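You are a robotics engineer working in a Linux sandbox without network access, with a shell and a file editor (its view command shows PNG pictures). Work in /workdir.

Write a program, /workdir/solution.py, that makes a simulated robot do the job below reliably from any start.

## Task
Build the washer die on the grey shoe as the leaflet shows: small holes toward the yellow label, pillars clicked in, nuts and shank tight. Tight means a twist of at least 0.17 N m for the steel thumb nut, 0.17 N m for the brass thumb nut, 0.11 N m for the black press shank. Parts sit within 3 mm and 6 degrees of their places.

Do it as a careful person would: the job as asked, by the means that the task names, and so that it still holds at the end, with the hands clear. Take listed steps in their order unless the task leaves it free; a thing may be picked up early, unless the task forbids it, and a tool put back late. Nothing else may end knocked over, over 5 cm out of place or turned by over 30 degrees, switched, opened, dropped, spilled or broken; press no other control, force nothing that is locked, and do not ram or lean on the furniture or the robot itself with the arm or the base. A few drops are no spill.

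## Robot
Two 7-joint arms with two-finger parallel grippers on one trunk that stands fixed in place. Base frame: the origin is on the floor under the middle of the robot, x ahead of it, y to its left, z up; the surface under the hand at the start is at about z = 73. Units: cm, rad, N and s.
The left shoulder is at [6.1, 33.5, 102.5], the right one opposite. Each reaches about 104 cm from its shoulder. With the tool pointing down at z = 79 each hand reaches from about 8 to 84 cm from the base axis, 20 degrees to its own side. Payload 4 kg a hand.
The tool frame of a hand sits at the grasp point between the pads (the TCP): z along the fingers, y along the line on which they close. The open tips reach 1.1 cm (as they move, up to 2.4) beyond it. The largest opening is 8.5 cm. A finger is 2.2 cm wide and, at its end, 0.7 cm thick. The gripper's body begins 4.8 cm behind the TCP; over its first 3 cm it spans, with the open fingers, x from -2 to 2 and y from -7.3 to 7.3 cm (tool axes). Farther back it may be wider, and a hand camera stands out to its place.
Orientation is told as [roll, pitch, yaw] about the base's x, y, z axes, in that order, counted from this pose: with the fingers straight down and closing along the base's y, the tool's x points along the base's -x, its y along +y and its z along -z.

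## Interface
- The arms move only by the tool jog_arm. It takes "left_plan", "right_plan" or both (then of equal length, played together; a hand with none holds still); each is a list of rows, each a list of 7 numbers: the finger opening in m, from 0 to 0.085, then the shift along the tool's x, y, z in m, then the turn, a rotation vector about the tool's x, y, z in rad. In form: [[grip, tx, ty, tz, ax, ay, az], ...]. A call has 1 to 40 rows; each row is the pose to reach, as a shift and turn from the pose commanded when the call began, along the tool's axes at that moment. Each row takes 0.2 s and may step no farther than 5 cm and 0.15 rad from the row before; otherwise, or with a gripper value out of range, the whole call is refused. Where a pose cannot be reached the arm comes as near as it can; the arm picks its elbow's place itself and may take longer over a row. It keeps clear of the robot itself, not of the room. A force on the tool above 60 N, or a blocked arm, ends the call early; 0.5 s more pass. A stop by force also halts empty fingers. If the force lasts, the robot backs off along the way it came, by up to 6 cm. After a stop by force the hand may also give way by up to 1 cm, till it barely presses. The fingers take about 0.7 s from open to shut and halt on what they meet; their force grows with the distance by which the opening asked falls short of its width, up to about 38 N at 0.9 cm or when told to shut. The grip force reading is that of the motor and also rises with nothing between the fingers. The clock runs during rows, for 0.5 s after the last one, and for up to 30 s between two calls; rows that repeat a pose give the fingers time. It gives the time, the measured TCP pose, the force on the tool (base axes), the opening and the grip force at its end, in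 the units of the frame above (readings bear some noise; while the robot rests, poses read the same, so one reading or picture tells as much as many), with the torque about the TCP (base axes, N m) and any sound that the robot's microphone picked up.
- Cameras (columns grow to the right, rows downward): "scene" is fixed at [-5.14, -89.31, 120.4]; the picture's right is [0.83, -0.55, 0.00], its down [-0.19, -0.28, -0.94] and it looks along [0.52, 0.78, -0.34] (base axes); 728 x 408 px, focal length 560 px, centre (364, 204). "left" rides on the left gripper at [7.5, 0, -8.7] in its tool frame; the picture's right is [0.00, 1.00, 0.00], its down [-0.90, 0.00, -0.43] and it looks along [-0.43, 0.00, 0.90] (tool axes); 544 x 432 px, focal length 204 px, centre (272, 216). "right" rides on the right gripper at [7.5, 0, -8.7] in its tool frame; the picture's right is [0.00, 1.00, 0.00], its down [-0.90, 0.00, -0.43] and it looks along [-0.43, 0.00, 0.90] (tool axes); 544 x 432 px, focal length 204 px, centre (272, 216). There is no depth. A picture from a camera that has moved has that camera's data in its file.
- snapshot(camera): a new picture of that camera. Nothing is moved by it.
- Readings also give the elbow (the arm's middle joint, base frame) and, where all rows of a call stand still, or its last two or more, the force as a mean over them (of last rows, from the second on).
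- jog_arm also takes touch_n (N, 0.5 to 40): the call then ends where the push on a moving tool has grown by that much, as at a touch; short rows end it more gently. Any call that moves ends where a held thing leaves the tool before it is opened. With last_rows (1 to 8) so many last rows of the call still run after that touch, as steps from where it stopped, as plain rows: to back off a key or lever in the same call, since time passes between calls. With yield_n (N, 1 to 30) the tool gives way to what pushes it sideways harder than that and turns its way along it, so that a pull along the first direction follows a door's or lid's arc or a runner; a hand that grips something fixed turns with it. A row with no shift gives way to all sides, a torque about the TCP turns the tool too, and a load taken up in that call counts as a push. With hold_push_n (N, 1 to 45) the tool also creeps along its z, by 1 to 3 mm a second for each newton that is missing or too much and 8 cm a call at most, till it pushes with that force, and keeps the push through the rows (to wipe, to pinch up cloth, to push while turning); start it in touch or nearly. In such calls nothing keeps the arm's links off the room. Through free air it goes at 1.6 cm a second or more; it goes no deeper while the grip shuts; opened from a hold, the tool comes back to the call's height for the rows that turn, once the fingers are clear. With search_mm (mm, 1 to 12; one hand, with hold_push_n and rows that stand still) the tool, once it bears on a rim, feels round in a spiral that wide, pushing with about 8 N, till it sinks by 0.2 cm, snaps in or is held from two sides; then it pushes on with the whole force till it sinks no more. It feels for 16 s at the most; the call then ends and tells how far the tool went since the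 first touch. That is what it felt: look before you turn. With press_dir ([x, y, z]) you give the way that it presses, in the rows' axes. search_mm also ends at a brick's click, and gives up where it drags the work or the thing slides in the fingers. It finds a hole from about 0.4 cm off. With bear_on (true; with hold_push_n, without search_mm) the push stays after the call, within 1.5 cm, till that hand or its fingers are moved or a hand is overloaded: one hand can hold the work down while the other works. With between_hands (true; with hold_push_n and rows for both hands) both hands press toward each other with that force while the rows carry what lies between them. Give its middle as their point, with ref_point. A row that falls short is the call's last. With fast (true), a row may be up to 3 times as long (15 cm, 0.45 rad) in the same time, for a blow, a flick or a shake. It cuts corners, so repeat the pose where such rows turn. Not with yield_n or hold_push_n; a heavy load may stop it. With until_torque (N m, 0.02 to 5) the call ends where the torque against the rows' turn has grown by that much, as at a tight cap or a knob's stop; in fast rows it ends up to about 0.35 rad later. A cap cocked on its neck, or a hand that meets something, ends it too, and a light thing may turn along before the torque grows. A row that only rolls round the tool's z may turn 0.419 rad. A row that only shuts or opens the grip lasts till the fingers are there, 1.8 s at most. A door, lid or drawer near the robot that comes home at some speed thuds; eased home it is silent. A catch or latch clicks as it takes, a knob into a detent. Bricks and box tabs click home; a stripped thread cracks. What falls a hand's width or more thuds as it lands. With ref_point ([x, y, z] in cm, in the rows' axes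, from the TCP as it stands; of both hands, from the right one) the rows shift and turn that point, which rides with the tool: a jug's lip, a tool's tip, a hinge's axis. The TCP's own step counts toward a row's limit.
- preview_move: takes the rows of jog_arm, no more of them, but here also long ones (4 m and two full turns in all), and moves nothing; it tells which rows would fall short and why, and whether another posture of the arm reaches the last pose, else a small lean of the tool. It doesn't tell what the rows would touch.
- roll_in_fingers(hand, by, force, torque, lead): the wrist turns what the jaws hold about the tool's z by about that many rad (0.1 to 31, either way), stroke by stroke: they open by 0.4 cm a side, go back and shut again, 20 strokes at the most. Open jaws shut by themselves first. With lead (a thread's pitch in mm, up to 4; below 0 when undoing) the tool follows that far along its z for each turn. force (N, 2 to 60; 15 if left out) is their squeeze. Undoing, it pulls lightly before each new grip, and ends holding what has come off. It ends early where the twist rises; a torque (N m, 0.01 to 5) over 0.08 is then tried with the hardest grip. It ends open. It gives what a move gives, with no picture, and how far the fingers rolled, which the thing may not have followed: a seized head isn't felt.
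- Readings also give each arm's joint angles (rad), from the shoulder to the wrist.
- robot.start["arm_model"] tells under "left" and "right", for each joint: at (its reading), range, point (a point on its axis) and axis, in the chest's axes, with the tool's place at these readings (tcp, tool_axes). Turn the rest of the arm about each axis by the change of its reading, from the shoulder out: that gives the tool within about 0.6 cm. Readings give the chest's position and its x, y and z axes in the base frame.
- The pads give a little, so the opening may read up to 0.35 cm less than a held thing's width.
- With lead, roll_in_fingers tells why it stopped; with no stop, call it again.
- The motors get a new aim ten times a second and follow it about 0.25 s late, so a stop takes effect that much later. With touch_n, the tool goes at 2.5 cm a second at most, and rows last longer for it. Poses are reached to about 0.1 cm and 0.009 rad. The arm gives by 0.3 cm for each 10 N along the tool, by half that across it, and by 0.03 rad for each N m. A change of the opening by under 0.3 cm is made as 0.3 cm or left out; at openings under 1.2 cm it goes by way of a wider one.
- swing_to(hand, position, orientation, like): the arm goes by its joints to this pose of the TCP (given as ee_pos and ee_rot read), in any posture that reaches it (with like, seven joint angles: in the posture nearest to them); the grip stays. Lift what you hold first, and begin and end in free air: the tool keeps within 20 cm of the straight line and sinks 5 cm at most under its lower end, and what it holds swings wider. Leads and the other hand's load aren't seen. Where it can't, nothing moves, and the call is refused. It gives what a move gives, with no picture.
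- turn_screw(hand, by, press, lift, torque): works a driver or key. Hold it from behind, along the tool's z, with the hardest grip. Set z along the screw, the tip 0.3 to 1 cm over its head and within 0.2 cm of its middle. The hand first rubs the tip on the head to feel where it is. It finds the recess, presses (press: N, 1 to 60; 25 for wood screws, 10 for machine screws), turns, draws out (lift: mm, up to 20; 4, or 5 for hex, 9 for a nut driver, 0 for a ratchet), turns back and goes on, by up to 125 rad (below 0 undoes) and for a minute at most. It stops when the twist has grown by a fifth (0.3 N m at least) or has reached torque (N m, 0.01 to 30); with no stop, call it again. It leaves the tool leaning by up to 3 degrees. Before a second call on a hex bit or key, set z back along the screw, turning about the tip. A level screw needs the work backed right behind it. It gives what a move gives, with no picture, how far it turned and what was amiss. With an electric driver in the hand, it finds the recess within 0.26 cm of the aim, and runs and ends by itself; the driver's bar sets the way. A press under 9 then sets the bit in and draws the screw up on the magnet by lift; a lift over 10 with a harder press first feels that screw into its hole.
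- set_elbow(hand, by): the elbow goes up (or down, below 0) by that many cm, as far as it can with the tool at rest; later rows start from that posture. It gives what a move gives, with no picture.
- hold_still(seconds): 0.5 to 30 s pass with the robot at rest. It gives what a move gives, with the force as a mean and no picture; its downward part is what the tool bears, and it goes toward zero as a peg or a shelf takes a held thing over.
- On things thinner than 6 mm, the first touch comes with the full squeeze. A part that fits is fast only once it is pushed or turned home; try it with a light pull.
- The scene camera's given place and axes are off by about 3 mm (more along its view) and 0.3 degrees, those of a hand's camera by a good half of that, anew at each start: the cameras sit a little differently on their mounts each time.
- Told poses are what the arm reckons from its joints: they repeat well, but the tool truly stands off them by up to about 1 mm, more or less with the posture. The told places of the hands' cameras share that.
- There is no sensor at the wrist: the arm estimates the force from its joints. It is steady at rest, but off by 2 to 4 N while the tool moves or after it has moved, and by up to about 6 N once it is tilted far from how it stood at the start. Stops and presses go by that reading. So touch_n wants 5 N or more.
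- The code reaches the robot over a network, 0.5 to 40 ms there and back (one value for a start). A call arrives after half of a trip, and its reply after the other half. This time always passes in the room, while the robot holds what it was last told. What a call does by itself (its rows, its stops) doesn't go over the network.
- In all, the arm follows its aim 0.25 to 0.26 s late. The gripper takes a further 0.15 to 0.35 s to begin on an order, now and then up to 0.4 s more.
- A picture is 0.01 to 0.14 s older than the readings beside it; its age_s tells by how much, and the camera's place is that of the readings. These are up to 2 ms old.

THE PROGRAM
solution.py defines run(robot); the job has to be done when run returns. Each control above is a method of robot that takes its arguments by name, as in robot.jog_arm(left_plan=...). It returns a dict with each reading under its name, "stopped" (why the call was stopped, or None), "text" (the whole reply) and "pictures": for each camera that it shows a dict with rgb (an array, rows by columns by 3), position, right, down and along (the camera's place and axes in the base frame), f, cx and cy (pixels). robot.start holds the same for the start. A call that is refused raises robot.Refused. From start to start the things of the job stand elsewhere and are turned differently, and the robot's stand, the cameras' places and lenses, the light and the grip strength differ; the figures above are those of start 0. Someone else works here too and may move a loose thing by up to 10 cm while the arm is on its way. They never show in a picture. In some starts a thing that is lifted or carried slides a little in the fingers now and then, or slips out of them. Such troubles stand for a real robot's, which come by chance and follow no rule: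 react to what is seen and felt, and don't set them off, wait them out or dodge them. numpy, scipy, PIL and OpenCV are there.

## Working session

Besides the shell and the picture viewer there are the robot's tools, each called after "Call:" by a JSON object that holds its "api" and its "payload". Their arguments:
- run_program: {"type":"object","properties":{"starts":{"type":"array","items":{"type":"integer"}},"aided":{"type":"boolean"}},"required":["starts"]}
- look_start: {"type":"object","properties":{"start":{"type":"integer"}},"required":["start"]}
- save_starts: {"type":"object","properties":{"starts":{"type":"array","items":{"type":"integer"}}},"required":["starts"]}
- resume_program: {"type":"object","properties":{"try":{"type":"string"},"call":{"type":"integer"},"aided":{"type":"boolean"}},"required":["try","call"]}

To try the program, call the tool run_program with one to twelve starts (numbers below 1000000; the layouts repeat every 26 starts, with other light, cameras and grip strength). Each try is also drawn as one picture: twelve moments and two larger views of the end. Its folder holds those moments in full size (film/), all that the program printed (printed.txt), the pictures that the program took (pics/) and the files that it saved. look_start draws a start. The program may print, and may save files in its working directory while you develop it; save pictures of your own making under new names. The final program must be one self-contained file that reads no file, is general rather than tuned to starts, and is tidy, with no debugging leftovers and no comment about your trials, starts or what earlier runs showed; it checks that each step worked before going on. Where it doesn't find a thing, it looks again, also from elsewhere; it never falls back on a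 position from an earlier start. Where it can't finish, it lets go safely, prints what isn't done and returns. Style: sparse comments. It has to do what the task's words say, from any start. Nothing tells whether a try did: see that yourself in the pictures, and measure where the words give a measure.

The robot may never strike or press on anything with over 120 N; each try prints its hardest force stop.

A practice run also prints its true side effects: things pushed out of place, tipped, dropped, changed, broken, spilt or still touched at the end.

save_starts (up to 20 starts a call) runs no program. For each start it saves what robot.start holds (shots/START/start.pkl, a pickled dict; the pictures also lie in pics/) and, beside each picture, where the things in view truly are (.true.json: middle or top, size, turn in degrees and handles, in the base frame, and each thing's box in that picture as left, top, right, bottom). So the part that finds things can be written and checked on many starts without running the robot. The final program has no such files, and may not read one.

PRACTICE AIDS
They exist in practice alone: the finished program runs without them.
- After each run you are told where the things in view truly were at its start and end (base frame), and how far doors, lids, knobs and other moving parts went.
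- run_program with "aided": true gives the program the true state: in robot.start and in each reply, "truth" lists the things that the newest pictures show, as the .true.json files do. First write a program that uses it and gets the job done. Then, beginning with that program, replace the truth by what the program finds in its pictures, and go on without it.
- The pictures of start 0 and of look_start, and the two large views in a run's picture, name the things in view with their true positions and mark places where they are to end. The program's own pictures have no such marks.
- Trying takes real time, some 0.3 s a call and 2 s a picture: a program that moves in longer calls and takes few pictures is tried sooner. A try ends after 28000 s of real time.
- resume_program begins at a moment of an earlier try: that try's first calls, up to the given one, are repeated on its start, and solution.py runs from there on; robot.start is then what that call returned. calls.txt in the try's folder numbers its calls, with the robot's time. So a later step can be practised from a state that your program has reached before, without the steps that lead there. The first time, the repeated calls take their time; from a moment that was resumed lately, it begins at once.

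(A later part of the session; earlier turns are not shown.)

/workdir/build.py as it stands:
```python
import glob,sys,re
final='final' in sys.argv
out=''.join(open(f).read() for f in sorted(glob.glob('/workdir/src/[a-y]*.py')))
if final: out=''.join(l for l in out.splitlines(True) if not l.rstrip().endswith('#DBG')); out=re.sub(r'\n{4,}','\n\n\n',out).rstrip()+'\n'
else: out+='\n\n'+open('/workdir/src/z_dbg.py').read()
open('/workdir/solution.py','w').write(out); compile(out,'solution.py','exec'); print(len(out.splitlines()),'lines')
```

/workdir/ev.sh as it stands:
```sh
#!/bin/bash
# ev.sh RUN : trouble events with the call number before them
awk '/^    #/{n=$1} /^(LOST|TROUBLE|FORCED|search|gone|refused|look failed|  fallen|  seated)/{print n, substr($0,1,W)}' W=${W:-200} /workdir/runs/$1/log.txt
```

```bash
cd /workdir && cat src/l_job.py
```

```text
# ---------------------------------------------------------------- the job

def spiral(n, snug):
    """The nth shift (x, y, turn) of a search that starts dense, and stays so for a snug fit."""
    r = np.sqrt(n) * (0.022 if snug else 0.035 * (1 + (n / 25) ** 2))
    return r * vec(np.cos(2.4 * n), np.sin(2.4 * n), np.sin(1.3 * n) / 12)


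def apart(a, b):
    """The most that a point of a part moves between two poses."""
    return np.linalg.norm(a.world(a.solid.points) - b.world(a.solid.points), axis=1).max()


def held_pose(part, view, axes, pads):
    """Fits a part that is held between pads: as it was taken, or slid and swung between them."""
    def rated(trial, penalty, shift, spin):
        fit(trial, [view], (), (5, 3, 2, 1.5), shift, spin, axes)
        trial.score = agreement(trial, [view]) - penalty
        return trial

    if part.kind.round:
        trials = [rated(part.moved(axes[:, 0] * x), 0.15 * bool(x), (0.3, 0.1, 0), (0, 0, 0))
                  for x in (0, 0.45, -0.45, 0.9)]
    else:
        trials = [rated(part.copy(), 0, (0.3, 0.1, 0), (0, 0, 0.004))]
        for angle, slide in itertools.product((0, 0.08, -0.08), (0, 0.5)):
            R = turn(axes[:, 1] * angle)
            trial = Thing(part.kind, R @ part.R, pads + R @ (part.t - pads) - UP * slide)
            if apart(rated(trial, 0.04, (0.3, 0.1, 0.3), (0.002, 0.06, 0.004)), trials[0]) > 0.18:
                trials.append(trial)
    return max(trials, key=lambda t: t.score)


class Job(Planner):
    def __init__(self, robot):
        super().__init__(robot)
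        self.steps = leaflet_steps()
        self.lost = []

    def miss(self, thing, why):
        self.scene.refute(thing)
        raise Lost(why, thing.kind, thing.middle)

    def locate(self, move):
        """Measures the part from over it; False if the plan has to be made anew."""
        arm, thing, scene = move.arm, move.thing, self.scene
        others, views = scene.others(thing), [arm.look()]
        seen = fit(thing.copy(), views, others, (8, 5, 3, 2, 1.5))
        seen.score = likeness(seen, views, others)
        log('  seen', seen, 'moved', seen.middle - thing.middle)  #DBG
        note('pick', arm, seen)  #DBG
        if seen.score < min(0.22, 0.45 * thing.score) or np.linalg.norm(seen.middle - thing.middle) > 0.7:
            self.miss(thing, 'is not where it was')
        if not thing.kind.round and thing.kind is not TOP:
            twin = face_holes(seen, views, others)
            if twin is not seen:
                thing.R, thing.t = twin.R, twin.t
                return False
        move.stance = move.stance.carried(thing, seen)
        gone = [t for t in self.forget_moved(views, thing) if np.linalg.norm(t.middle - thing.middle) < 18]
        self.lost += [(t.middle, t.kind) for t in gone]
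        return not gone

    def pick(self, move):
        arm, grasp, scene = move.arm, move.grasp, self.scene
        self.use(arm)
        p, R = grasp.on(move.stance)
        self.open_hand(arm, min(OPEN, grasp.width + 4))
        self.go(arm, p + UP * LOOK_RISE, R)
        if not self.locate(move):
            return False
        p, R = grasp.on(move.stance)
        top = move.thing.world(move.thing.solid.points)[:, 2].max()
        tips = p[2] + (hand_points(round(grasp.width, 1))[0] @ R[2]).min()
        arm.move(p + UP * min(LOOK_RISE, top + 0.7 - tips), R, grip=grasp.width + move.play, rest=2)
        scene.things.remove(move.thing)
        if not arm.lower(p[2], 0.4):
            arm.lift(5)
            self.miss(move.thing, 'could not be reached')
        arm.fingers(0)
        if abs(arm.width - grasp.width) > (0.4 if move.seat else 0.55):
            arm.fingers(max(arm.width, grasp.width) + move.play)
            arm.lift(5)
            self.miss(move.thing, 'was not between the fingers')
        arm.load = copy.copy(grasp)
        arm.load.t = grasp.t + grasp.R @ ((arm.pos - p) @ R * (1, 0, 1))
        log('  gripped', arm.width, 'off', (arm.pos - p) @ R)  #DBG
        note('grip', arm, arm.look())  #DBG
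        arm.lift(2.5, 0.7)
        return True

    def regard(self, arm, view, least):
        """Corrects where the load is thought to sit in the fingers; gives by how much."""
        part = arm.load.part(arm.pos, arm.axes)
        seen = held_pose(part, view, arm.axes, arm.pos + arm.axes[:, 2] * (tip_length(arm.width) - 0.5))
        moved = apart(seen, part)
        log('  held: moved', moved, (seen.middle - part.middle) @ arm.axes, 'spin', np.degrees(Rotation.from_matrix(seen.R @ part.R.T).as_rotvec() @ arm.axes), 'score', seen.score)  #DBG
        note('hold', arm, seen)  #DBG
        if moved < least or seen.score < 0.22:
            return 0.0
        arm.load.R, arm.load.t = seen.R.T @ arm.axes, seen.local(arm.pos)
        return moved

    def let_go(self, arm, thing, width):
        arm.ease()
        arm.load = None
        self.scene.things.append(thing)
        arm.fingers(max(arm.width, width))
        tips = arm.pos[2] + (hand_points(round(arm.width, 1))[0] @ arm.axes[2]).min()
        arm.lift(max(0, thing.world(thing.solid.points)[:, 2].max() - tips) + 2, 1)

    def set_down(self, arm, target, release):
        p, R = arm.load.on(target)
        self.go(arm, p + UP * (arm.load.hover + 0.4), R)
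        if not target.kind.round and self.regard(arm, arm.look(), 0.3):
            p, R = arm.load.on(target)
            arm.move(p + UP * 3, R)
        if arm.lower(p[2] + 0.5, 0.4):
            arm.lower(p[2] - 0.35, 0.1, 5)
        log('  set', target.kind.name, arm.pos - p)  #DBG
        if arm.pos[2] > p[2] + arm.load.slack + 0.5:
            self.shunned.append(vec(*target.middle[:2], TABLE))
            arm.lift(2)
            raise Trouble('the spot is not free')
        thing = target.moved((arm.pos - p) * (1, 1, 0))
        thing.score = 1
        self.let_go(arm, thing, arm.load.width + release)

    def put_aside(self, arm):
        """Stands what the arm holds on a free spot."""
        part = arm.load.part(arm.pos, arm.axes)
        spots, relief = self.free_spots(part, [arm]), Relief(self.scene.things)
        for attitudes in (flat(15, 2 * PI), [R @ part.R for R in flat(15, 2 * PI)]):
            _, target, release = self.best_spot(arm, arm.load, part, attitudes, spots, relief)
            if target is not None:
                return self.set_down(arm, target, release)
        raise Stuck(f'there is no place for the {part.kind.name}')

    def take_aim(self, arm, seat, target):
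        """Measures the load and the work in one picture; gives the load's place as seen from there."""
        p, R = arm.load.on(target)
        p = p + UP * (seat.entry + arm.load.hover)
        if not seat.kind.round:
            side = self.scene.shoe.R[:, 1]
            p += 6 * side * np.sign(side @ (arm.kin.shoulder - p))
            p += UP * self.shortfall(self.outline(arm), p, R, 1.5)
        self.go(arm, p, R)
        forced_drop(arm, seat)  #DBG
        view = arm.look()
        moved = self.regard(arm, view, 0.12 if seat.kind.round else 0)
        if seat.kind.round and moved > (0.2 if seat.torque else 0.33):
            raise Trouble(f'the {seat.kind.name} is off the middle of the fingers')
        base = next(t for t in self.scene.things if t.kind is seat.base)
        others = self.scene.others(base) + [arm.load.part(arm.pos, arm.axes)]
        seen = fit(base.copy(), [view], others, (3, 2, 1.5, 1.5), (0.15, 0.15, 0), (0, 0, 0.003))
        log('  base: moved', seen.t - base.t, 'yaw', np.degrees(seen.yaw - base.yaw), 'agr', agreement(seen, [view], others))  #DBG
        return target.carried(base, seen) if agreement(seen, [view], others) > 0.3 else target

    def feel_in(self, arm, seat, target):
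        """Lowers the load to where it can be let go, hopping round about where it is caught; False if it stays so."""
        def pose(shift, height):
            p, R = arm.load.on(target.spun(shift[2] * (not kind.round)))
            return p + vec(*shift[:2], height), R

        def left():
            part = arm.load.part(arm.pos, arm.axes)
            return part.t[2] - target.t[2] + (not kind.round) * 0.7 * part.solid.radius * abs(part.R[2, 0])

        kind, goal, slack = seat.kind, max(seat.catch, seat.stop(arm.load)), arm.load.slack
        centre, hops, rocking = np.zeros(3), 0, False
        arm.move(*pose(centre, max(left(), seat.entry + arm.load.hover)), rest=1)
        arm.lower(pose(centre, seat.entry + 0.25)[0][2], 0.3)
        centre[2] = wrap(target.yaw - arm.load.part(arm.pos, arm.axes).yaw)
        shift, level = centre, left()
        mouth = seat.entry if level < seat.entry + 0.38 else level  # higher when the load has slid down
        for _ in range(90 if mouth == seat.entry or not seat.torque else 0):
            depth = mouth - level
            rocking = not kind.round and depth > 0.3 and (hops % 4 == 2 or rocking and not hops)
            if rocking:
                arm.move(*pose(centre, level), step=0.2)
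                arm.rock(target.R[:, 0])
                shift = centre
            elif hops:
                lifted, shift = pose(shift, level + 0.18), centre + spiral(hops, kind in RINGS)
                arm.follow([lifted] * 2 + [pose(shift, level + h) for h in (0.18, 0.18, -0.06, -0.3, -0.3)])
            elif kind.round and depth > 0.4:
                arm.lower(pose(shift, goal - 0.2)[0][2])
            else:
                arm.move(*pose(shift, max(goal - 0.2, level - (0.7 if depth > 1.2 else 0.32))), step=0.16, rest=1)
            if not kind.round:
                self.regard(arm, arm.look(), 0.15)
            height = left()
            log('  feel', hops, 'rock' if rocking else '', 'left', height, 'xy', (arm.pos - pose(np.zeros(3), 0)[0])[:2], 'yaw', np.degrees(wrap(arm.load.part(arm.pos, arm.axes).yaw - target.yaw)))  #DBG
            if height < goal + (min(0.16, 0.09 + 0.015 * hops) if seat.torque or seat.rim else 0.2):
                return True
            if height < level - 0.13:
                level, centre, hops = height, shift, 0
                continue
            level, hops = level if hops else height, hops + 1
            if hops > 6 and not seat.torque and level < min(goal + slack + 0.3, mouth - 0.5):
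                arm.move(*pose(centre, level - 1.0), step=0.2, rest=2)
                return True
            if hops > (28 if mouth == seat.entry else 13):
                break
        arm.move(*pose(centre, level + 0.2), step=0.2)
        arm.lift(max(seat.entry + arm.load.hover - level, seat.entry + 0.8), 0.4)
        return False

    def insert(self, move):
        arm, seat = move.arm, move.seat
        for each in self.arms:
            each.clicks = 0
        seat.fell_in = False
        if not self.feel_in(arm, seat, self.take_aim(arm, seat, move.target)):
            for below in self.steps[max(0, [seat in step for step in self.steps].index(True) - 1)]:
                below.done = below.done and below.kind is PILLAR
            raise Trouble(f'the {seat.kind.name} did not go in')
        tight = not seat.torque or self.tighten(arm, seat)
        self.let_go(arm, seat.fill(self.scene.shoe), move.grasp.width + move.release)
        if not tight:
            self.unseat(seat, 'did not come tight')

    def tighten(self, arm, seat):
        """Screws the load home; True if the twist rose to the torque after the whole thread."""
        arm.load, thread, rolled = None, 2 * PI * 10 * seat.catch / seat.pitch, 0.0
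        for _ in range(9):
            rolled += arm.roll(30, lead=seat.pitch, torque=seat.torque)
            if 'rose to the torque' in arm.text:
                if rolled > 0.65 * thread:
                    return True
                rolled -= arm.roll(-rolled - 1, lead=-seat.pitch, force=40)
            elif rolled > thread + 45:
                break
        return False

    def push(self, thing, force, more=0.0):
        """Presses on a part's top with the shut finger tips; gives its height over its place before and after."""
        p, relief = thing.world(UP * (thing.kind.height + tip_length(0))), Relief(self.scene.things)
        nearest = min(self.arms, key=lambda a: np.linalg.norm(a.kin.shoulder - self.scene.shoe.t))
        options = [(arm.kin.posture(p + UP * 2, R, arm.joints)[1] + 3 * (arm is not nearest), arm, R)
                   for arm in self.arms for R in map(tool_axes, SPINS) if room(p + UP * 0.3, R, (0,), relief)]
        cost, arm, R = min(options, key=lambda o: o[0], default=(np.inf, None, None))
        if cost == np.inf:
            raise Stuck(f'the fingers cannot press on the {thing.kind.name}')
        self.use(arm)
        self.open_hand(arm, 0)
        self.go(arm, p + UP * 2, R)
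        arm.lower(p[2] - 0.5, 0.2)
        before = arm.pos[2] - p[2]
        arm.press(force, more)
        arm.lower(p[2] - 0.5, 0.2)
        after = arm.pos[2] - p[2]
        log('  pushed', before, after)  #DBG
        arm.lift(3)
        return before, after

    def sits(self, thing, views):
        """Whether the pictures show the part in its place."""
        others = self.scene.others(thing)
        seen = fit(thing.copy(), views, others, (4, 3, 2, 1.5), (0.08, 0.08, 0.3), (0.05, 0.05, 0.01))
        score = max(agreement(seen, [v], others) for v in views) if views else 0
        log('  sits', thing.kind.name, seen.middle - thing.middle, 'tilt', np.degrees(seen.tilt), 'agr', score)  #DBG
        return score > 0.3 and np.linalg.norm(seen.middle - thing.middle) < 0.28 and seen.tilt < 0.1

    def secure(self, seat):
        """Presses a part home if it needs that, and checks it."""
        thing = seat.thing
        if thing.kind is PILLAR:
            for more in (0, 8, 8):
                before, after = self.push(thing, seat.push, more)
                if any(arm.clicks for arm in self.arms) or (after < 0.1 and before - after > 0.08):
                    break
            else:
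                self.unseat(seat, 'did not click in')
        elif seat.push and self.push(thing, seat.push)[1] > 0.25:
            self.unseat(seat, 'stands proud')
        self.open_hand(self.active)
        view = self.active.look()
        note('seated', self.active, thing)  #DBG
        if not self.sits(thing, [view]) and not self.sits(thing, self.look_round(thing.middle, 3)):
            self.unseat(seat, 'is not in its place')
        seat.done = True

    def unseat(self, seat, why):
        thing, seat.thing = seat.thing, None
        self.scene.things.remove(thing)
        raise Lost(why, thing.kind, thing.middle)

    def advance(self, seats):
        """Does the next thing that these seats need."""
        scene, kind = self.scene, seats[0].kind
        parts = [t for t in scene.loose() if t.kind is kind]
        empty = [seat for seat in seats if not seat.thing]
        fallen = [(s, t) for s in empty for t in parts if not s.fell_in and s.takes(t, scene.shoe)]
        if self.active.load:
            self.put_aside(self.active)
        elif self.lost:
            near, lost = self.lost.pop()
            self.search(near, lost, empty if lost is kind else [])
        elif fallen:
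            seat, thing = fallen[0]
            seat.fell_in = True
            scene.things = scene.others(thing) + [seat.fill(scene.shoe)]
        elif any(seat.thing for seat in seats):
            self.secure(next(seat for seat in seats if seat.thing))
        elif not parts:
            self.search(scene.dropped.get(kind, scene.shoe.t), kind, empty)
            if not any(t.kind is kind for t in scene.loose()):
                raise Stuck(f'the {kind.name} was not found')
        elif (move := self.next_move(seats)) is None:
            if len(scene.doubts(parts[0])) > 1:
                raise Stuck(f'there is no way to take the {kind.name}')
            self.miss(parts[0], 'seems out of reach')
        else:
            log('MOVE', move.thing, move.arm.side, 'seat' if move.seat else move.target, 'cost', move.cost, 'slant', move.grasp.slant, 'across', move.grasp.across, 'low', move.grasp.low, 'play', move.play)  #DBG
            if self.pick(move):
                if move.seat:
                    self.insert(move)
                else:
                    self.set_down(move.arm, move.target, move.release)

    def build(self):
        self.survey()
        log('SCENE', *self.scene.things, sep='\n  ')  #DBG
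        turns = collections.Counter()
        while todo := [seat for step in self.steps for seat in step if not seat.done]:
            checkpoint(self)  #DBG
            kind = todo[0].kind
            turns[kind] += 1
            if turns[kind] > 18 * kind.count:
                raise Stuck(f'the {kind.name} went wrong too often')
            try:
                self.advance([seat for seat in todo if seat.kind is kind])
            except Lost as lost:
                log('LOST', lost)  #DBG
                self.lost.append((lost.near, lost.kind))
            except Trouble as trouble:
                log('TROUBLE', trouble)  #DBG
                continue

    def clear_away(self):
        for arm in sorted(self.arms, key=lambda a: a is not self.active):
            for _ in range(3):
                with contextlib.suppress(Trouble, Stuck):
                    if arm.load:
                        self.put_aside(arm)
            with contextlib.suppress(Trouble):
                self.park(arm)


def run(robot):
    job = Job(robot)
    try:
        job.build()
    except (Trouble, Stuck) as trouble:
        print('Stopped:', trouble)
    finally:
        job.clear_away()
    undone = [seat.kind.name for step in job.steps for seat in step if not seat.done]
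    print('Not done: ' + ', '.join(undone) if undone else 'The die is built.')
```

```bash
cd /workdir && cp -r src src_015 && python3 build.py
```

```text
2183 lines
```

Call:
{"api": "run_program", "payload": {"starts": [13,14,15,16,17,18,19,20,21,22,23,24], "aided": false}}

```text
start 13: the program ran to its end; ended at 1476 s after 587 calls; force stops 0; side effects: wd holder is still touched; picture: runs/015_start13/film.png
truly, at the start (base frame, cm): steel die plate middle [46.6, 17.1, 73.6], turned 103.0 degrees; small die ring middle [44.4, 6.4, 73.6], turned 135.0 degrees; large die ring middle [47.3, -6.5, 73.6], turned 177.0 degrees; blue stripper plate middle [46.7, 37.8, 73.5], turned 121.0 degrees; long punch plate middle [77.4, 40.2, 75.1], turned 0.0 degrees; green spacer plate middle [69.3, 9.7, 73.4], turned 98.0 degrees; red top plate middle [59.3, 39.2, 73.6], turned -105.0 degrees; small round punch middle [45.7, -21.1, 75.4], turned -19.0 degrees; large round punch middle [85.2, -13.7, 75.4], turned 40.0 degrees; yellow die spring middle [71.2, 14.2, 75.8], turned -98.0 degrees; brass guide bush middle [63.2, 8.6, 75.0], turned 15.0 degrees; yellow die spring middle [57.7, -5.0, 75.0], turned -27.0 degrees; brass guide bush middle [40.4, 1.8, 75.0], turned 177.0 degrees; steel thumb nut middle [44.0, -13.7, 73.7], turned 158.0 degrees; brass thumb nut middle [58.8, -17.4, 74.6], turned -15.0 degrees; guide pillar middle [71.3, -12.1, 78.9], turned -91.0 degrees
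truly, at the end (base frame, cm): steel die plate middle [57.2, 9.0, 75.8], turned -90.0 degrees; blue stripper plate middle [57.2, 9.0, 76.9], turned -90.0 degrees; long punch plate middle [32.8, 44.3, 99.8], turned -123.0 degrees; green spacer plate middle [69.3, 9.7, 73.4], turned 98.0 degrees; red top plate middle [59.3, 39.2, 73.6], turned -105.0 degrees; small round punch middle [45.7, -21.1, 75.4], turned -19.0 degrees; yellow die spring middle [57.2, 17.0, 77.2], turned -84.0 degrees; brass guide bush middle [57.2, 17.0, 81.2], turned 30.0 degrees; yellow die spring middle [57.2, 0.9, 77.2], turned -27.0 degrees; brass guide bush middle [57.2, 1.0, 81.2], turned 162.0 degrees; steel thumb nut middle [57.2, 5.0, 78.1], turned -7.0 degrees; brass thumb nut middle [58.8, -17.4, 74.6], turned -15.0 degrees; guide pillar middle [57.2, 17.0, 78.6], turned -151.0 degrees; steel thumb nut middle [57.2, 13.0, 78.1], turned 157.0 degrees; brass thumb nut middle [55.8, -35.1, 74.6], turned 162.0 degrees; guide pillar middle [57.2, 1.0, 78.6], turned 44.0 degrees
Stopped: the punch plate went wrong too often
Not done: punch plate, large punch, small punch, spacer plate, top plate, brass thumb nut, brass thumb nut, press shank

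start 14: the program ran to its end; ended at 2205 s after 752 calls; force stops 0; side effects: none; picture: runs/015_start14/film.png
truly, at the start (base frame, cm): steel die plate middle [49.1, 0.8, 73.6], turned 121.0 degrees; small die ring middle [49.1, -30.1, 73.6], turned -92.0 degrees; large die ring middle [45.9, -13.4, 73.6], turned -118.0 degrees; blue stripper plate middle [46.3, 31.8, 73.5], turned 1.0 degrees; long punch plate middle [71.3, -3.2, 75.1], turned 91.0 degrees; green spacer plate middle [49.2, 20.4, 73.4], turned 126.0 degrees; red top plate middle [65.6, 19.6, 73.6], turned -76.0 degrees; small round punch middle [53.3, -31.8, 75.4], turned -52.0 degrees; large round punch middle [64.3, -45.7, 76.3], turned -63.0 degrees; yellow die spring middle [68.8, -43.1, 75.9], turned 111.0 degrees; brass guide bush middle [85.5, -25.9, 75.0], turned 85.0 degrees; yellow die spring middle [54.5, -14.7, 75.0], turned 104.0 degrees; brass guide bush middle [52.4, -24.6, 74.3], turned 81.0 degrees; steel thumb nut middle [50.8, 5.9, 73.7], turned 123.0 degrees; brass thumb nut middle [59.0, -46.6, 74.6], turned -92.0 degrees; guide pillar middle [76.2, -23.3, 78.9], turned -90.0 degrees
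truly, at the end (base frame, cm): steel die plate middle [62.2, -6.0, 75.8], turned -90.0 degrees; blue stripper plate middle [62.2, -6.0, 76.9], turned -90.0 degrees; long punch plate middle [62.2, -6.0, 81.9], turned -91.0 degrees; green spacer plate middle [62.2, -6.0, 81.4], turned -90.0 degrees; red top plate middle [62.2, -6.1, 82.4], turned 89.0 degrees; small round punch middle [60.8, -6.0, 79.3], turned -171.0 degrees; large round punch middle [63.1, -6.0, 79.3], turned -64.0 degrees; yellow die spring middle [62.3, 2.0, 77.2], turned 5.0 degrees; brass guide bush middle [62.2, 2.0, 81.2], turned 159.0 degrees; yellow die spring middle [62.2, -14.0, 77.2], turned 180.0 degrees; brass guide bush middle [62.2, -14.0, 81.2], turned -30.0 degrees; steel thumb nut middle [62.2, -10.0, 78.1], turned -59.0 degrees; brass thumb nut middle [62.2, -10.0, 83.7], turned -2.0 degrees; guide pillar middle [62.2, 2.0, 78.6], turned 30.0 degrees; steel thumb nut middle [62.2, -2.0, 78.1], turned 30.0 degrees; brass thumb nut middle [62.3, -2.0, 83.7], turned 59.0 degrees
The die is built.

start 15: the program ran to its end; ended at 2186 s after 767 calls; force stops 0; side effects: none; picture: runs/015_start15/film.png
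truly, at the start (base frame, cm): steel die plate middle [38.1, 12.9, 73.6], turned 172.0 degrees; small die ring middle [46.1, 3.8, 73.6], turned -117.0 degrees; large die ring middle [60.7, -33.4, 73.6], turned -86.0 degrees; blue stripper plate middle [43.4, 23.2, 73.5], turned 3.0 degrees; long punch plate middle [71.8, 38.5, 75.1], turned -89.0 degrees; green spacer plate middle [67.7, 16.8, 73.4], turned 74.0 degrees; red top plate middle [44.9, 36.8, 73.6], turned -170.0 degrees; small round punch middle [83.1, -5.6, 75.4], turned -136.0 degrees; large round punch middle [52.8, -17.7, 76.3], turned -118.0 degrees; yellow die spring middle [37.8, 0.5, 75.0], turned 62.0 degrees; brass guide bush middle [71.0, 4.7, 75.0], turned -145.0 degrees; yellow die spring middle [65.6, -22.9, 75.9], turned 112.0 degrees; brass guide bush middle [32.2, -19.5, 75.0], turned -3.0 degrees; steel thumb nut middle [46.5, -13.1, 73.7], turned 118.0 degrees; brass thumb nut middle [67.8, 18.4, 74.5], turned 51.0 degrees; guide pillar middle [70.0, -5.0, 78.9], turned -90.0 degrees
truly, at the end (base frame, cm): steel die plate middle [57.2, 14.1, 75.8], turned -90.0 degrees; blue stripper plate middle [57.2, 14.1, 76.9], turned -90.0 degrees; long punch plate middle [57.2, 14.1, 81.9], turned -90.0 degrees; green spacer plate middle [57.2, 14.1, 81.4], turned -90.0 degrees; red top plate middle [57.2, 14.0, 82.4], turned 90.0 degrees; yellow die spring middle [57.2, 6.0, 77.2], turned 47.0 degrees; brass guide bush middle [57.2, 22.0, 81.2], turned 124.0 degrees; yellow die spring middle [57.2, 22.0, 77.2], turned 6.0 degrees; brass thumb nut middle [57.1, 10.1, 83.7], turned -98.0 degrees; guide pillar middle [57.2, 22.0, 78.6], turned 120.0 degrees; brass thumb nut middle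 [57.2, 18.1, 83.7], turned 176.0 degrees; guide pillar middle [57.2, 6.0, 78.6], turned 30.0 degrees; black press shank middle [73.7, -22.7, 74.2], turned -92.0 degrees; orange washer pack middle [47.0, -63.5, 74.8], turned 0.0 degrees; green anchor pack middle [41.0, -71.5, 74.8], turned 3.0 degrees; yellow nut pack middle [53.5, -71.5, 74.8], turned -3.0 degrees
Stopped: there is no way to take the press shank
Not done: press shank

start 16: the program ran to its end; ended at 2671 s after 957 calls; force stops 0; side effects: none; picture: runs/015_start16/film.png
truly, at the start (base frame, cm): steel die plate middle [52.9, 28.7, 73.6], turned -78.0 degrees; small die ring middle [85.0, -13.6, 73.6], turned 114.0 degrees; large die ring middle [53.7, -34.8, 74.1], turned 16.0 degrees; blue stripper plate middle [54.9, 53.3, 73.5], turned -174.0 degrees; long punch plate middle [37.5, 18.2, 75.1], turned 61.0 degrees; green spacer plate middle [69.6, 16.1, 73.4], turned 88.0 degrees; red top plate middle [66.4, 37.4, 73.6], turned -110.0 degrees; small round punch middle [73.9, -18.2, 75.4], turned -111.0 degrees; large round punch middle [50.7, -8.2, 76.3], turned 149.0 degrees; yellow die spring middle [69.6, 20.8, 75.8], turned -64.0 degrees; brass guide bush middle [64.4, -41.4, 75.0], turned -88.0 degrees; yellow die spring middle [41.3, -21.1, 75.0], turned -88.0 degrees; brass guide bush middle [61.4, -18.0, 75.9], turned 119.0 degrees; steel thumb nut middle [61.6, 20.8, 73.7], turned -58.0 degrees; brass thumb nut middle [73.1, -0.9, 73.7], turned -123.0 degrees; guide pillar middle [70.0, -10.0, 78.9], turned -90.0 degrees
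truly, at the end (base frame, cm): steel die plate middle [57.2, 9.0, 75.8], turned -90.0 degrees; blue stripper plate middle [57.2, 9.0, 76.9], turned -90.0 degrees; long punch plate middle [57.2, 9.0, 81.9], turned -90.0 degrees; green spacer plate middle [57.3, 9.0, 81.4], turned -90.0 degrees; red top plate middle [57.2, 9.0, 82.4], turned 90.0 degrees; small round punch middle [55.8, 9.0, 79.3], turned 101.0 degrees; large round punch middle [58.2, 9.0, 79.3], turned 136.0 degrees; yellow die spring middle [57.2, 1.0, 77.2], turned -79.0 degrees; brass guide bush middle [57.2, 1.0, 81.2], turned -162.0 degrees; yellow die spring middle [57.3, 17.0, 77.2], turned -120.0 degrees; brass guide bush middle [57.2, 17.0, 81.2], turned 22.0 degrees; steel thumb nut middle [57.2, 13.0, 78.1], turned -5.0 degrees; brass thumb nut middle [57.2, 13.0, 83.7], turned 112.0 degrees; guide pillar middle [57.2, 17.0, 78.6], turned -150.0 degrees; steel thumb nut middle [57.2, 5.0, 78.1], turned -180.0 degrees; brass thumb nut middle [57.3, 5.0, 83.7], turned -128.0 degrees
The die is built.

start 17: the program ran to its end; ended at 2605 s after 944 calls; force stops 0; side effects: none; picture: runs/015_start17/film.png
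truly, at the start (base frame, cm): steel die plate middle [44.3, -6.3, 73.6], turned 110.0 degrees; small die ring middle [65.0, -9.3, 73.6], turned 85.0 degrees; large die ring middle [65.7, -21.9, 74.5], turned -12.0 degrees; blue stripper plate middle [44.6, 12.4, 73.5], turned 15.0 degrees; long punch plate middle [68.5, 27.7, 75.1], turned -101.0 degrees; green spacer plate middle [53.5, 30.2, 73.4], turned 81.0 degrees; red top plate middle [45.2, 40.9, 73.6], turned 176.0 degrees; small round punch middle [41.7, -27.5, 75.4], turned -129.0 degrees; large round punch middle [52.0, -10.8, 75.4], turned 78.0 degrees; yellow die spring middle [61.3, 18.9, 75.0], turned -9.0 degrees; brass guide bush middle [76.8, -8.5, 75.0], turned 151.0 degrees; yellow die spring middle [65.2, -42.3, 75.0], turned 65.0 degrees; brass guide bush middle [80.7, -35.6, 75.0], turned 152.0 degrees; steel thumb nut middle [68.2, 6.9, 73.7], turned 69.0 degrees; brass thumb nut middle [87.3, -41.2, 73.7], turned 158.0 degrees; guide pillar middle [70.0, -15.0, 78.9], turned -90.0 degrees
truly, at the end (base frame, cm): steel die plate middle [57.2, 4.0, 75.8], turned -90.0 degrees; blue stripper plate middle [57.2, 4.0, 76.9], turned -90.0 degrees; long punch plate middle [57.2, 4.0, 81.9], turned -90.0 degrees; green spacer plate middle [57.2, 4.0, 81.4], turned -90.0 degrees; red top plate middle [57.2, 4.0, 82.4], turned -90.0 degrees; large round punch middle [58.1, 4.0, 79.3], turned -164.0 degrees; yellow die spring middle [57.3, -4.0, 77.2], turned 32.0 degrees; brass guide bush middle [57.2, -4.0, 81.2], turned -103.0 degrees; brass guide bush middle [57.2, 12.0, 81.2], turned -137.0 degrees; brass thumb nut middle [57.2, 8.0, 83.7], turned -109.0 degrees; guide pillar middle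 [57.2, 12.0, 78.6], turned -45.0 degrees; brass thumb nut middle [57.1, 0.0, 83.7], turned -52.0 degrees; guide pillar middle [57.2, -4.0, 78.6], turned 15.0 degrees; black press shank middle [57.2, 4.0, 84.6], turned 74.0 degrees; orange washer pack middle [47.0, -73.5, 74.8], turned 0.0 degrees; green anchor pack middle [41.0, -81.5, 74.8], turned 3.0 degrees
The die is built.

start 18: the program ran to its end; ended at 952 s after 520 calls; force stops 0; side effects: none; picture: runs/015_start18/film.png
truly, at the start (base frame, cm): steel die plate middle [53.2, 33.3, 73.6], turned -83.0 degrees; small die ring middle [55.7, -21.9, 74.5], turned -71.0 degrees; large die ring middle [89.9, -20.5, 73.6], turned -31.0 degrees; blue stripper plate middle [52.4, 53.1, 73.5], turned -85.0 degrees; long punch plate middle [67.7, 39.0, 75.1], turned 79.0 degrees; green spacer plate middle [68.2, 8.7, 73.4], turned -16.0 degrees; red top plate middle [36.2, 32.0, 73.6], turned -88.0 degrees; small round punch middle [59.8, -27.0, 76.3], turned -124.0 degrees; large round punch middle [70.1, 7.5, 76.2], turned 67.0 degrees; yellow die spring middle [70.0, -36.0, 75.0], turned -140.0 degrees; brass guide bush middle [37.5, -12.3, 75.0], turned -11.0 degrees; yellow die spring middle [45.6, -2.5, 75.0], turned 176.0 degrees; brass guide bush middle [50.6, -7.5, 75.9], turned -163.0 degrees; steel thumb nut middle [46.7, 2.5, 73.7], turned 170.0 degrees; brass thumb nut middle [52.0, -29.8, 74.2], turned 136.0 degrees; guide pillar middle [70.0, -5.0, 78.9], turned -90.0 degrees
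truly, at the end (base frame, cm): steel die plate middle [57.2, 14.0, 75.8], turned -90.0 degrees; large die ring middle [58.1, 14.0, 75.8], turned 58.0 degrees; blue stripper plate middle [49.5, 12.2, 73.5], turned -86.0 degrees; long punch plate middle [67.7, 39.0, 75.1], turned 79.0 degrees; green spacer plate middle [68.2, 8.7, 73.4], turned -16.0 degrees; red top plate middle [36.2, 32.0, 73.6], turned -88.0 degrees; small round punch middle [59.8, -27.0, 76.3], turned -124.0 degrees; large round punch middle [70.1, 7.5, 76.2], turned 67.0 degrees; yellow die spring middle [70.0, -36.0, 75.0], turned -140.0 degrees; brass guide bush middle [37.5, -12.3, 75.0], turned -11.0 degrees; yellow die spring middle [45.6, -2.5, 75.0], turned 176.0 degrees; brass guide bush middle [50.6, -7.5, 75.9], turned -163.0 degrees; steel thumb nut middle [38.0, 6.0, 73.7], turned -14.0 degrees; brass thumb nut middle [52.0, -29.8, 74.2], turned 136.0 degrees; guide pillar middle [70.0, -5.0, 78.9], turned -90.0 degrees; steel thumb nut middle [61.3, -3.4, 74.6], turned -1.0 degrees
Stopped: the stripper plate went wrong too often
Not done: stripper plate, steel thumb nut, steel thumb nut, guide pillar, guide pillar, die spring, die spring, guide bush, guide bush, punch plate, large punch, small punch, spacer plate, top plate, brass thumb nut, brass thumb nut, press shank

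start 19: the program ran to its end; ended at 1511 s after 525 calls; force stops 0; side effects: none; picture: runs/015_start19/film.png
truly, at the start (base frame, cm): steel die plate middle [48.5, 40.0, 73.6], turned 150.0 degrees; small die ring middle [77.1, 10.3, 73.6], turned 67.0 degrees; large die ring middle [68.8, -9.1, 74.5], turned 176.0 degrees; blue stripper plate middle [48.9, 51.3, 73.5], turned -166.0 degrees; long punch plate middle [76.9, 42.0, 75.1], turned -94.0 degrees; green spacer plate middle [53.2, 19.6, 73.4], turned -176.0 degrees; red top plate middle [67.3, 44.7, 73.6], turned 90.0 degrees; small round punch middle [45.7, -0.2, 75.4], turned 93.0 degrees; large round punch middle [46.2, 7.7, 75.4], turned -80.0 degrees; yellow die spring middle [85.7, -8.9, 75.0], turned 90.0 degrees; brass guide bush middle [53.9, 2.1, 75.0], turned -100.0 degrees; yellow die spring middle [67.6, -2.6, 75.2], turned 179.0 degrees; brass guide bush middle [61.8, -27.8, 75.9], turned 9.0 degrees; steel thumb nut middle [88.4, -26.6, 73.7], turned 147.0 degrees; brass thumb nut middle [67.1, -36.7, 73.7], turned 88.0 degrees; guide pillar middle [80.0, -5.0, 78.9], turned -90.0 degrees
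truly, at the end (base frame, cm): steel die plate middle [67.2, 14.0, 75.8], turned -90.0 degrees; blue stripper plate middle [67.2, 14.0, 76.9], turned -90.0 degrees; long punch plate middle [76.9, 42.0, 75.1], turned -94.0 degrees; green spacer plate middle [53.2, 19.6, 73.4], turned -176.0 degrees; red top plate middle [67.3, 44.7, 73.6], turned 90.0 degrees; small round punch middle [45.7, -0.2, 75.4], turned 93.0 degrees; large round punch middle [46.2, 7.7, 75.4], turned -80.0 degrees; yellow die spring middle [85.7, -8.9, 75.0], turned 90.0 degrees; brass guide bush middle [53.9, 2.1, 75.0], turned -100.0 degrees; yellow die spring middle [67.6, -2.6, 75.2], turned 179.0 degrees; brass guide bush middle [61.8, -27.8, 75.9], turned 9.0 degrees; steel thumb nut middle [88.4, -26.6, 73.7], turned 147.0 degrees; brass thumb nut middle [67.1, -36.7, 73.7], turned 88.0 degrees; guide pillar middle [80.0, -5.0, 78.9], turned -90.0 degrees; steel thumb nut middle [67.2, 10.0, 78.1], turned 30.0 degrees; brass thumb nut middle [62.3, -13.2, 74.6], turned -5.0 degrees
Stopped: the steel thumb nut was not found
Not done: steel thumb nut, guide pillar, guide pillar, die spring, die spring, guide bush, guide bush, punch plate, large punch, small punch, spacer plate, top plate, brass thumb nut, brass thumb nut, press shank

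start 20: the program ran to its end; ended at 896 s after 493 calls; force stops 0; side effects: none; picture: runs/015_start20/film.png
truly, at the start (base frame, cm): steel die plate middle [44.1, 19.1, 73.6], turned 108.0 degrees; small die ring middle [65.0, -13.9, 73.8], turned 180.0 degrees; large die ring middle [44.0, -6.7, 73.6], turned 119.0 degrees; blue stripper plate middle [53.9, 33.5, 73.5], turned 89.0 degrees; long punch plate middle [76.1, 28.4, 75.1], turned -93.0 degrees; green spacer plate middle [73.8, 0.7, 73.4], turned -51.0 degrees; red top plate middle [65.3, 27.2, 73.6], turned -72.0 degrees; small round punch middle [43.4, -14.1, 75.4], turned 3.0 degrees; large round punch middle [67.0, -39.6, 76.3], turned -121.0 degrees; yellow die spring middle [50.6, -1.3, 75.0], turned 152.0 degrees; brass guide bush middle [70.6, -26.8, 75.9], turned 180.0 degrees; yellow die spring middle [52.7, 11.1, 75.0], turned -151.0 degrees; brass guide bush middle [55.7, -11.0, 75.0], turned 60.0 degrees; steel thumb nut middle [69.7, 11.7, 73.7], turned 139.0 degrees; brass thumb nut middle [42.7, -27.5, 73.7], turned 56.0 degrees; guide pillar middle [74.5, -17.9, 78.9], turned -89.0 degrees
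truly, at the end (base frame, cm): steel die plate middle [62.2, 4.0, 75.8], turned -90.0 degrees; small die ring middle [39.4, -4.0, 73.8], turned -90.0 degrees; large die ring middle [63.1, 4.0, 75.8], turned 43.0 degrees; blue stripper plate middle [53.9, 33.5, 73.5], turned 89.0 degrees; long punch plate middle [76.1, 28.4, 75.1], turned -93.0 degrees; green spacer plate middle [73.8, 0.7, 73.4], turned -51.0 degrees; red top plate middle [65.3, 27.2, 73.6], turned -72.0 degrees; small round punch middle [43.4, -14.1, 75.4], turned 3.0 degrees; large round punch middle [67.0, -39.6, 76.3], turned -121.0 degrees; yellow die spring middle [50.6, -1.3, 75.0], turned 152.0 degrees; brass guide bush middle [70.6, -26.8, 75.9], turned 180.0 degrees; yellow die spring middle [52.7, 11.1, 75.0], turned -151.0 degrees; brass guide bush middle [55.7, -11.0, 75.0], turned 60.0 degrees; steel thumb nut middle [69.7, 11.7, 73.7], turned 139.0 degrees; brass thumb nut middle [42.7, -27.5, 73.7], turned 56.0 degrees; guide pillar middle [74.5, -17.9, 78.9], turned -89.0 degrees
Stopped: the small die ring went wrong too often
Not done: small die ring, stripper plate, steel thumb nut, steel thumb nut, guide pillar, guide pillar, die spring, die spring, guide bush, guide bush, punch plate, large punch, small punch, spacer plate, top plate, brass thumb nut, brass thumb nut, press shank

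start 21: the program ran to its end; ended at 2500 s after 905 calls; force stops 0; side effects: none; picture: runs/015_start21/film.png
truly, at the start (base frame, cm): steel die plate middle [42.8, 17.9, 73.6], turned -166.0 degrees; small die ring middle [46.3, -27.4, 73.6], turned -85.0 degrees; large die ring middle [55.7, -8.9, 74.5], turned 116.0 degrees; blue stripper plate middle [67.4, 51.7, 73.5], turned 31.0 degrees; long punch plate middle [74.4, 33.9, 75.1], turned -94.0 degrees; green spacer plate middle [76.6, 10.9, 73.4], turned -86.0 degrees; red top plate middle [60.1, 30.2, 73.6], turned -126.0 degrees; small round punch middle [48.7, -35.2, 75.4], turned 117.0 degrees; large round punch middle [77.9, 6.8, 76.2], turned -85.0 degrees; yellow die spring middle [52.6, 6.4, 75.0], turned 36.0 degrees; brass guide bush middle [67.3, -40.1, 75.0], turned 149.0 degrees; yellow die spring middle [41.2, -14.1, 75.0], turned -87.0 degrees; brass guide bush middle [41.4, 7.0, 75.0], turned -58.0 degrees; steel thumb nut middle [59.0, -22.6, 74.6], turned -59.0 degrees; brass thumb nut middle [70.7, -8.7, 74.6], turned 109.0 degrees; guide pillar middle [75.0, -10.0, 78.9], turned -90.0 degrees
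truly, at the end (base frame, cm): steel die plate middle [62.2, 9.0, 75.8], turned -90.0 degrees; blue stripper plate middle [62.2, 9.0, 76.9], turned -90.0 degrees; long punch plate middle [62.2, 8.9, 81.9], turned -90.0 degrees; green spacer plate middle [62.3, 9.0, 81.4], turned -90.0 degrees; red top plate middle [62.2, 9.0, 82.4], turned 90.0 degrees; brass guide bush middle [62.2, 17.0, 81.2], turned 76.0 degrees; yellow die spring middle [62.2, 0.9, 77.2], turned -60.0 degrees; brass guide bush middle [62.2, 1.0, 81.2], turned 15.0 degrees; brass thumb nut middle [62.2, 12.9, 83.7], turned -177.0 degrees; guide pillar middle [62.2, 17.0, 78.6], turned -75.0 degrees; brass thumb nut middle [62.2, 4.9, 83.7], turned 151.0 degrees; guide pillar middle [62.2, 1.0, 78.6], turned -165.0 degrees; black press shank middle [62.2, 9.0, 84.6], turned 93.0 degrees; orange washer pack middle [52.0, -68.5, 74.8], turned 0.0 degrees; green anchor pack middle [46.0, -76.5, 74.8], turned 3.0 degrees
The die is built.

start 22: the program ran to its end; ended at 2232 s after 835 calls; force stops 0; side effects: none; picture: runs/015_start22/film.png
truly, at the start (base frame, cm): steel die plate middle [34.0, 18.8, 73.6], turned -65.0 degrees; small die ring middle [54.8, -43.9, 73.6], turned 3.0 degrees; large die ring middle [44.2, -40.4, 73.6], turned 150.0 degrees; blue stripper plate middle [59.5, 55.5, 73.5], turned -20.0 degrees; long punch plate middle [38.7, 37.5, 75.1], turned 130.0 degrees; green spacer plate middle [45.2, 16.9, 73.4], turned -103.0 degrees; red top plate middle [63.5, 33.5, 73.6], turned -73.0 degrees; small round punch middle [76.9, -18.4, 75.4], turned -101.0 degrees; large round punch middle [84.8, -28.3, 75.4], turned 58.0 degrees;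 yellow die spring middle [76.1, -35.1, 75.0], turned 46.0 degrees; brass guide bush middle [62.2, -41.3, 75.0], turned 140.0 degrees; yellow die spring middle [65.0, -25.9, 75.9], turned -49.0 degrees; brass guide bush middle [48.6, -3.8, 74.3], turned 39.0 degrees; steel thumb nut middle [46.5, 19.2, 74.5], turned 49.0 degrees; brass thumb nut middle [46.1, -20.9, 73.7], turned 17.0 degrees; guide pillar middle [70.0, -10.0, 78.9], turned -90.0 degrees
truly, at the end (base frame, cm): steel die plate middle [57.2, 9.0, 75.8], turned -90.0 degrees; blue stripper plate middle [57.2, 9.0, 76.9], turned -90.0 degrees; long punch plate middle [57.2, 8.9, 82.6], turned -90.0 degrees; green spacer plate middle [45.2, 16.9, 73.4], turned -103.0 degrees; red top plate middle [63.5, 33.5, 73.6], turned -73.0 degrees; small round punch middle [76.9, -18.4, 75.4], turned -101.0 degrees; large round punch middle [84.8, -28.3, 75.4], turned 58.0 degrees; yellow die spring middle [57.2, 17.0, 77.2], turned 76.0 degrees; brass guide bush middle [57.2, 1.0, 81.2], turned -135.0 degrees; yellow die spring middle [57.3, 1.0, 77.2], turned 132.0 degrees; brass guide bush middle [57.2, 17.0, 81.2], turned 14.0 degrees; steel thumb nut middle [57.2, 5.0, 78.1], turned 76.0 degrees; brass thumb nut middle [46.1, -20.9, 73.7], turned 17.0 degrees; guide pillar middle [57.2, 17.0, 78.6], turned -150.0 degrees; steel thumb nut middle [57.2, 13.0, 78.1], turned -156.0 degrees; brass thumb nut middle [58.5, -22.6, 74.6], turned 33.0 degrees
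Stopped: the punch plate was not found
Not done: punch plate, large punch, small punch, spacer plate, top plate, brass thumb nut, brass thumb nut, press shank

start 23: the program ran to its end; ended at 2447 s after 882 calls; force stops 0; side effects: none; picture: runs/015_start23/film.png
truly, at the start (base frame, cm): steel die plate middle [57.8, 39.8, 73.6], turned -68.0 degrees; small die ring middle [50.4, -0.6, 73.6], turned -41.0 degrees; large die ring middle [60.3, 1.9, 74.1], turned -160.0 degrees; blue stripper plate middle [43.6, 42.1, 73.5], turned -15.0 degrees; long punch plate middle [74.9, 40.9, 75.1], turned -97.0 degrees; green spacer plate middle [48.5, 7.7, 73.4], turned 84.0 degrees; red top plate middle [66.6, 40.2, 73.6], turned -90.0 degrees; small round punch middle [72.2, 6.4, 75.4], turned -118.0 degrees; large round punch middle [67.8, -15.6, 76.3], turned -179.0 degrees; yellow die spring middle [45.2, -26.1, 75.0], turned -96.0 degrees; brass guide bush middle [74.6, 17.8, 75.0], turned -78.0 degrees; yellow die spring middle [62.2, -32.4, 75.0], turned 48.0 degrees; brass guide bush middle [44.2, -15.9, 75.0], turned 77.0 degrees; steel thumb nut middle [73.0, 2.1, 73.7], turned -95.0 degrees; brass thumb nut middle [82.0, -16.6, 73.7], turned -20.0 degrees; guide pillar middle [75.0, -5.0, 78.9], turned -90.0 degrees
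truly, at the end (base frame, cm): blue stripper plate middle [62.2, 14.0, 76.9], turned -90.0 degrees; long punch plate middle [62.3, 13.9, 81.9], turned -90.0 degrees; green spacer plate middle [62.3, 13.9, 81.4], turned -90.0 degrees; red top plate middle [62.3, 13.9, 82.4], turned 90.0 degrees; brass guide bush middle [62.2, 22.0, 81.2], turned -166.0 degrees; yellow die spring middle [62.2, 5.9, 77.2], turned -118.0 degrees; brass guide bush middle [62.2, 6.0, 81.2], turned 90.0 degrees; brass thumb nut middle [62.3, 17.9, 83.7], turned -50.0 degrees; guide pillar middle [62.2, 22.0, 78.6], turned -150.0 degrees; brass thumb nut middle [62.2, 9.9, 83.7], turned -11.0 degrees; guide pillar middle [62.2, 6.0, 78.6], turned -30.0 degrees; black press shank middle [62.3, 13.9, 84.6], turned -26.0 degrees; orange washer pack middle [52.0, -63.5, 74.8], turned 0.0 degrees; green anchor pack middle [46.0, -71.5, 74.8], turned 3.0 degrees; yellow nut pack middle [58.5, -71.5, 74.8], turned -3.0 degrees
The die is built.

start 24: the program ran to its end; ended at 1791 s after 709 calls; force stops 0; side effects: none; picture: runs/015_start24/film.png
truly, at the start (base frame, cm): steel die plate middle [49.4, 16.4, 73.6], turned -97.0 degrees; small die ring middle [61.9, -31.1, 73.6], turned 88.0 degrees; large die ring middle [81.0, -23.5, 73.6], turned -86.0 degrees; blue stripper plate middle [52.4, 35.0, 73.5], turned 130.0 degrees; long punch plate middle [74.4, 36.4, 75.1], turned -91.0 degrees; green spacer plate middle [77.0, 19.0, 73.4], turned -91.0 degrees; red top plate middle [66.6, 44.1, 73.6], turned 90.0 degrees; small round punch middle [43.4, -10.7, 75.4], turned -12.0 degrees; large round punch middle [59.2, 0.5, 74.1], turned -177.0 degrees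; yellow die spring middle [86.7, -13.3, 75.0], turned -141.0 degrees; brass guide bush middle [42.3, 0.7, 75.0], turned 89.0 degrees; yellow die spring middle [74.6, 5.6, 75.0], turned 21.0 degrees; brass guide bush middle [71.1, -33.3, 75.0], turned -1.0 degrees; steel thumb nut middle [70.6, 16.8, 73.7], turned -121.0 degrees; brass thumb nut middle [83.8, -8.1, 73.7], turned -2.0 degrees; guide pillar middle [75.0, -5.0, 78.9], turned -90.0 degrees
truly, at the end (base frame, cm): steel die plate middle [62.2, 14.1, 75.8], turned -90.0 degrees; blue stripper plate middle [62.2, 14.1, 76.9], turned -90.0 degrees; long punch plate middle [62.2, 14.0, 81.9], turned -90.0 degrees; green spacer plate middle [77.0, 19.0, 73.4], turned -91.0 degrees; red top plate middle [66.6, 44.1, 73.6], turned 90.0 degrees; small round punch middle [60.8, 14.0, 79.4], turned -163.0 degrees; large round punch middle [63.2, 14.0, 79.4], turned -63.0 degrees; brass guide bush middle [62.2, 6.0, 81.2], turned 105.0 degrees; yellow die spring middle [62.2, 6.0, 77.2], turned -69.0 degrees; brass guide bush middle [62.2, 22.0, 81.2], turned -15.0 degrees; brass thumb nut middle [83.8, -8.1, 73.7], turned -2.0 degrees; guide pillar middle [62.2, 22.0, 78.6], turned -150.0 degrees; brass thumb nut middle [46.2, -6.2, 73.7], turned -172.0 degrees; guide pillar middle [62.2, 6.0, 78.6], turned -30.0 degrees; black press shank middle [53.5, -29.5, 74.2], turned -38.0 degrees; orange washer pack middle [52.0, -63.5, 74.8], turned 0.0 degrees
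Stopped: there is no way to take the spacer plate
Not done: spacer plate, top plate, brass thumb nut, brass thumb nut, press shank
```

```bash
cd /workdir; for s in 13 14 15 16 17; do echo "== $s"; W=150 ./ev.sh 015_start$s; done
```

```text
== 13
#249 TROUBLE the small die ring did not go in
#306 LOST the stripper plate was not between the fingers
#313 search 15 [<stripper plate [40.86 43.14 73.5 ] tilt 0 yaw 120.1 s 0.72>] missing []
#567 TROUBLE no clear way for the left arm
#568 LOST the punch plate slipped out
#576 search 15 [<punch plate [77.6 40.2 75.1] tilt 0 yaw 0.4 s 0.87>] missing []
#583 TROUBLE no clear way for the left arm
#583 TROUBLE no clear way for the left arm
#583 TROUBLE no clear way for the left arm
#583 TROUBLE no clear way for the left arm
#583 TROUBLE no clear way for the left arm
#583 TROUBLE no clear way for the left arm
#583 TROUBLE no clear way for the left arm
#583 TROUBLE no clear way for the left arm
#583 TROUBLE no clear way for the left arm
#583 TROUBLE no clear way for the left arm
#583 TROUBLE no clear way for the left arm
#583 TROUBLE no clear way for the left arm
#583 TROUBLE no clear way for the left arm
#583 TROUBLE no clear way for the left arm
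#583 TROUBLE no clear way for the left arm
== 14
== 15
#152 LOST the large die ring slipped out
#160 search 15 [<large die ring [ 59.74 -33.37  73.6 ] tilt 0 yaw -0.0 s 0.73>] missing []
#232 LOST the stripper plate was not between the fingers
#244 search 15 [<stripper plate [43.36 15.37 73.5 ] tilt 0 yaw 3.6 s 0.81>] missing []
#252 LOST the stripper plate slipped out
#265 search 15 [<stripper plate [43.29 15.42 73.5 ] tilt 0 yaw 4.2 s 0.82>] missing []
#715 LOST the brass thumb nut slipped out
#723 search 15 [<brass thumb nut [ 41.13 -16.87  73.7 ] tilt 0 yaw -0.0 s 0.86>] missing []
#748 LOST the press shank seems out of reach
#757   fallen [<press shank [ 73.71 -22.68  74.5 ] tilt 91 yaw -89.1 s 0.52>, <press shank [ 73.71 -22.68  74.48] tilt 91 yaw -92.8 s 0.52>, <press shank [
#757   seated? [<press shank [57.29 14.05 85.07] tilt 0 yaw -90.0 s -0.08>]
#757 search 15 [<press shank [ 73.74 -22.66  74.2 ] tilt 90 yaw -117.8 s 0.52>] missing []
#757 LOST the press shank seems out of reach
#764 search 15 [<press shank [ 73.74 -22.65  74.2 ] tilt 90 yaw -92.4 s 0.56>] missing []
== 16
#218 TROUBLE the large die ring did not go in
#404 LOST the steel thumb nut slipped out
#412 search 15 [<steel thumb nut [ 52.24 -17.02  74.6 ] tilt 0 yaw 0.0 s 0.71>] missing []
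#544 LOST the die spring slipped out
#552 search 15 [<die spring [ 45.41 -22.15  74.22] tilt 90 yaw -15.3 s 0.76>] missing []
#656 LOST the guide bush was not between the fingers
#664 search 15 [<guide bush [ 53.04 -23.2   75.87] tilt 0 yaw -0.0 s 0.72>] missing []
== 17
#116 LOST the die plate could not be reached
#127 search 15 [<die plate [ 40.13 -12.97  73.6 ] tilt 0 yaw 111.0 s 0.84>] missing []
#301 LOST the steel thumb nut slipped out
#308 search 15 [<steel thumb nut [ 54.25 -33.08  74.6 ] tilt 0 yaw 0.0 s 0.75>] missing []
#847 LOST the press shank slipped out
#854 search 15 [<press shank [ 52.29 -14.38  75.1 ] tilt 90 yaw -103.2 s 0.62>] missing []
#866 LOST the press shank slipped out
#880 search 15 [<press shank [ 54.54 -15.26  75.1 ] tilt 90 yaw 74.2 s 0.68>] missing []
```

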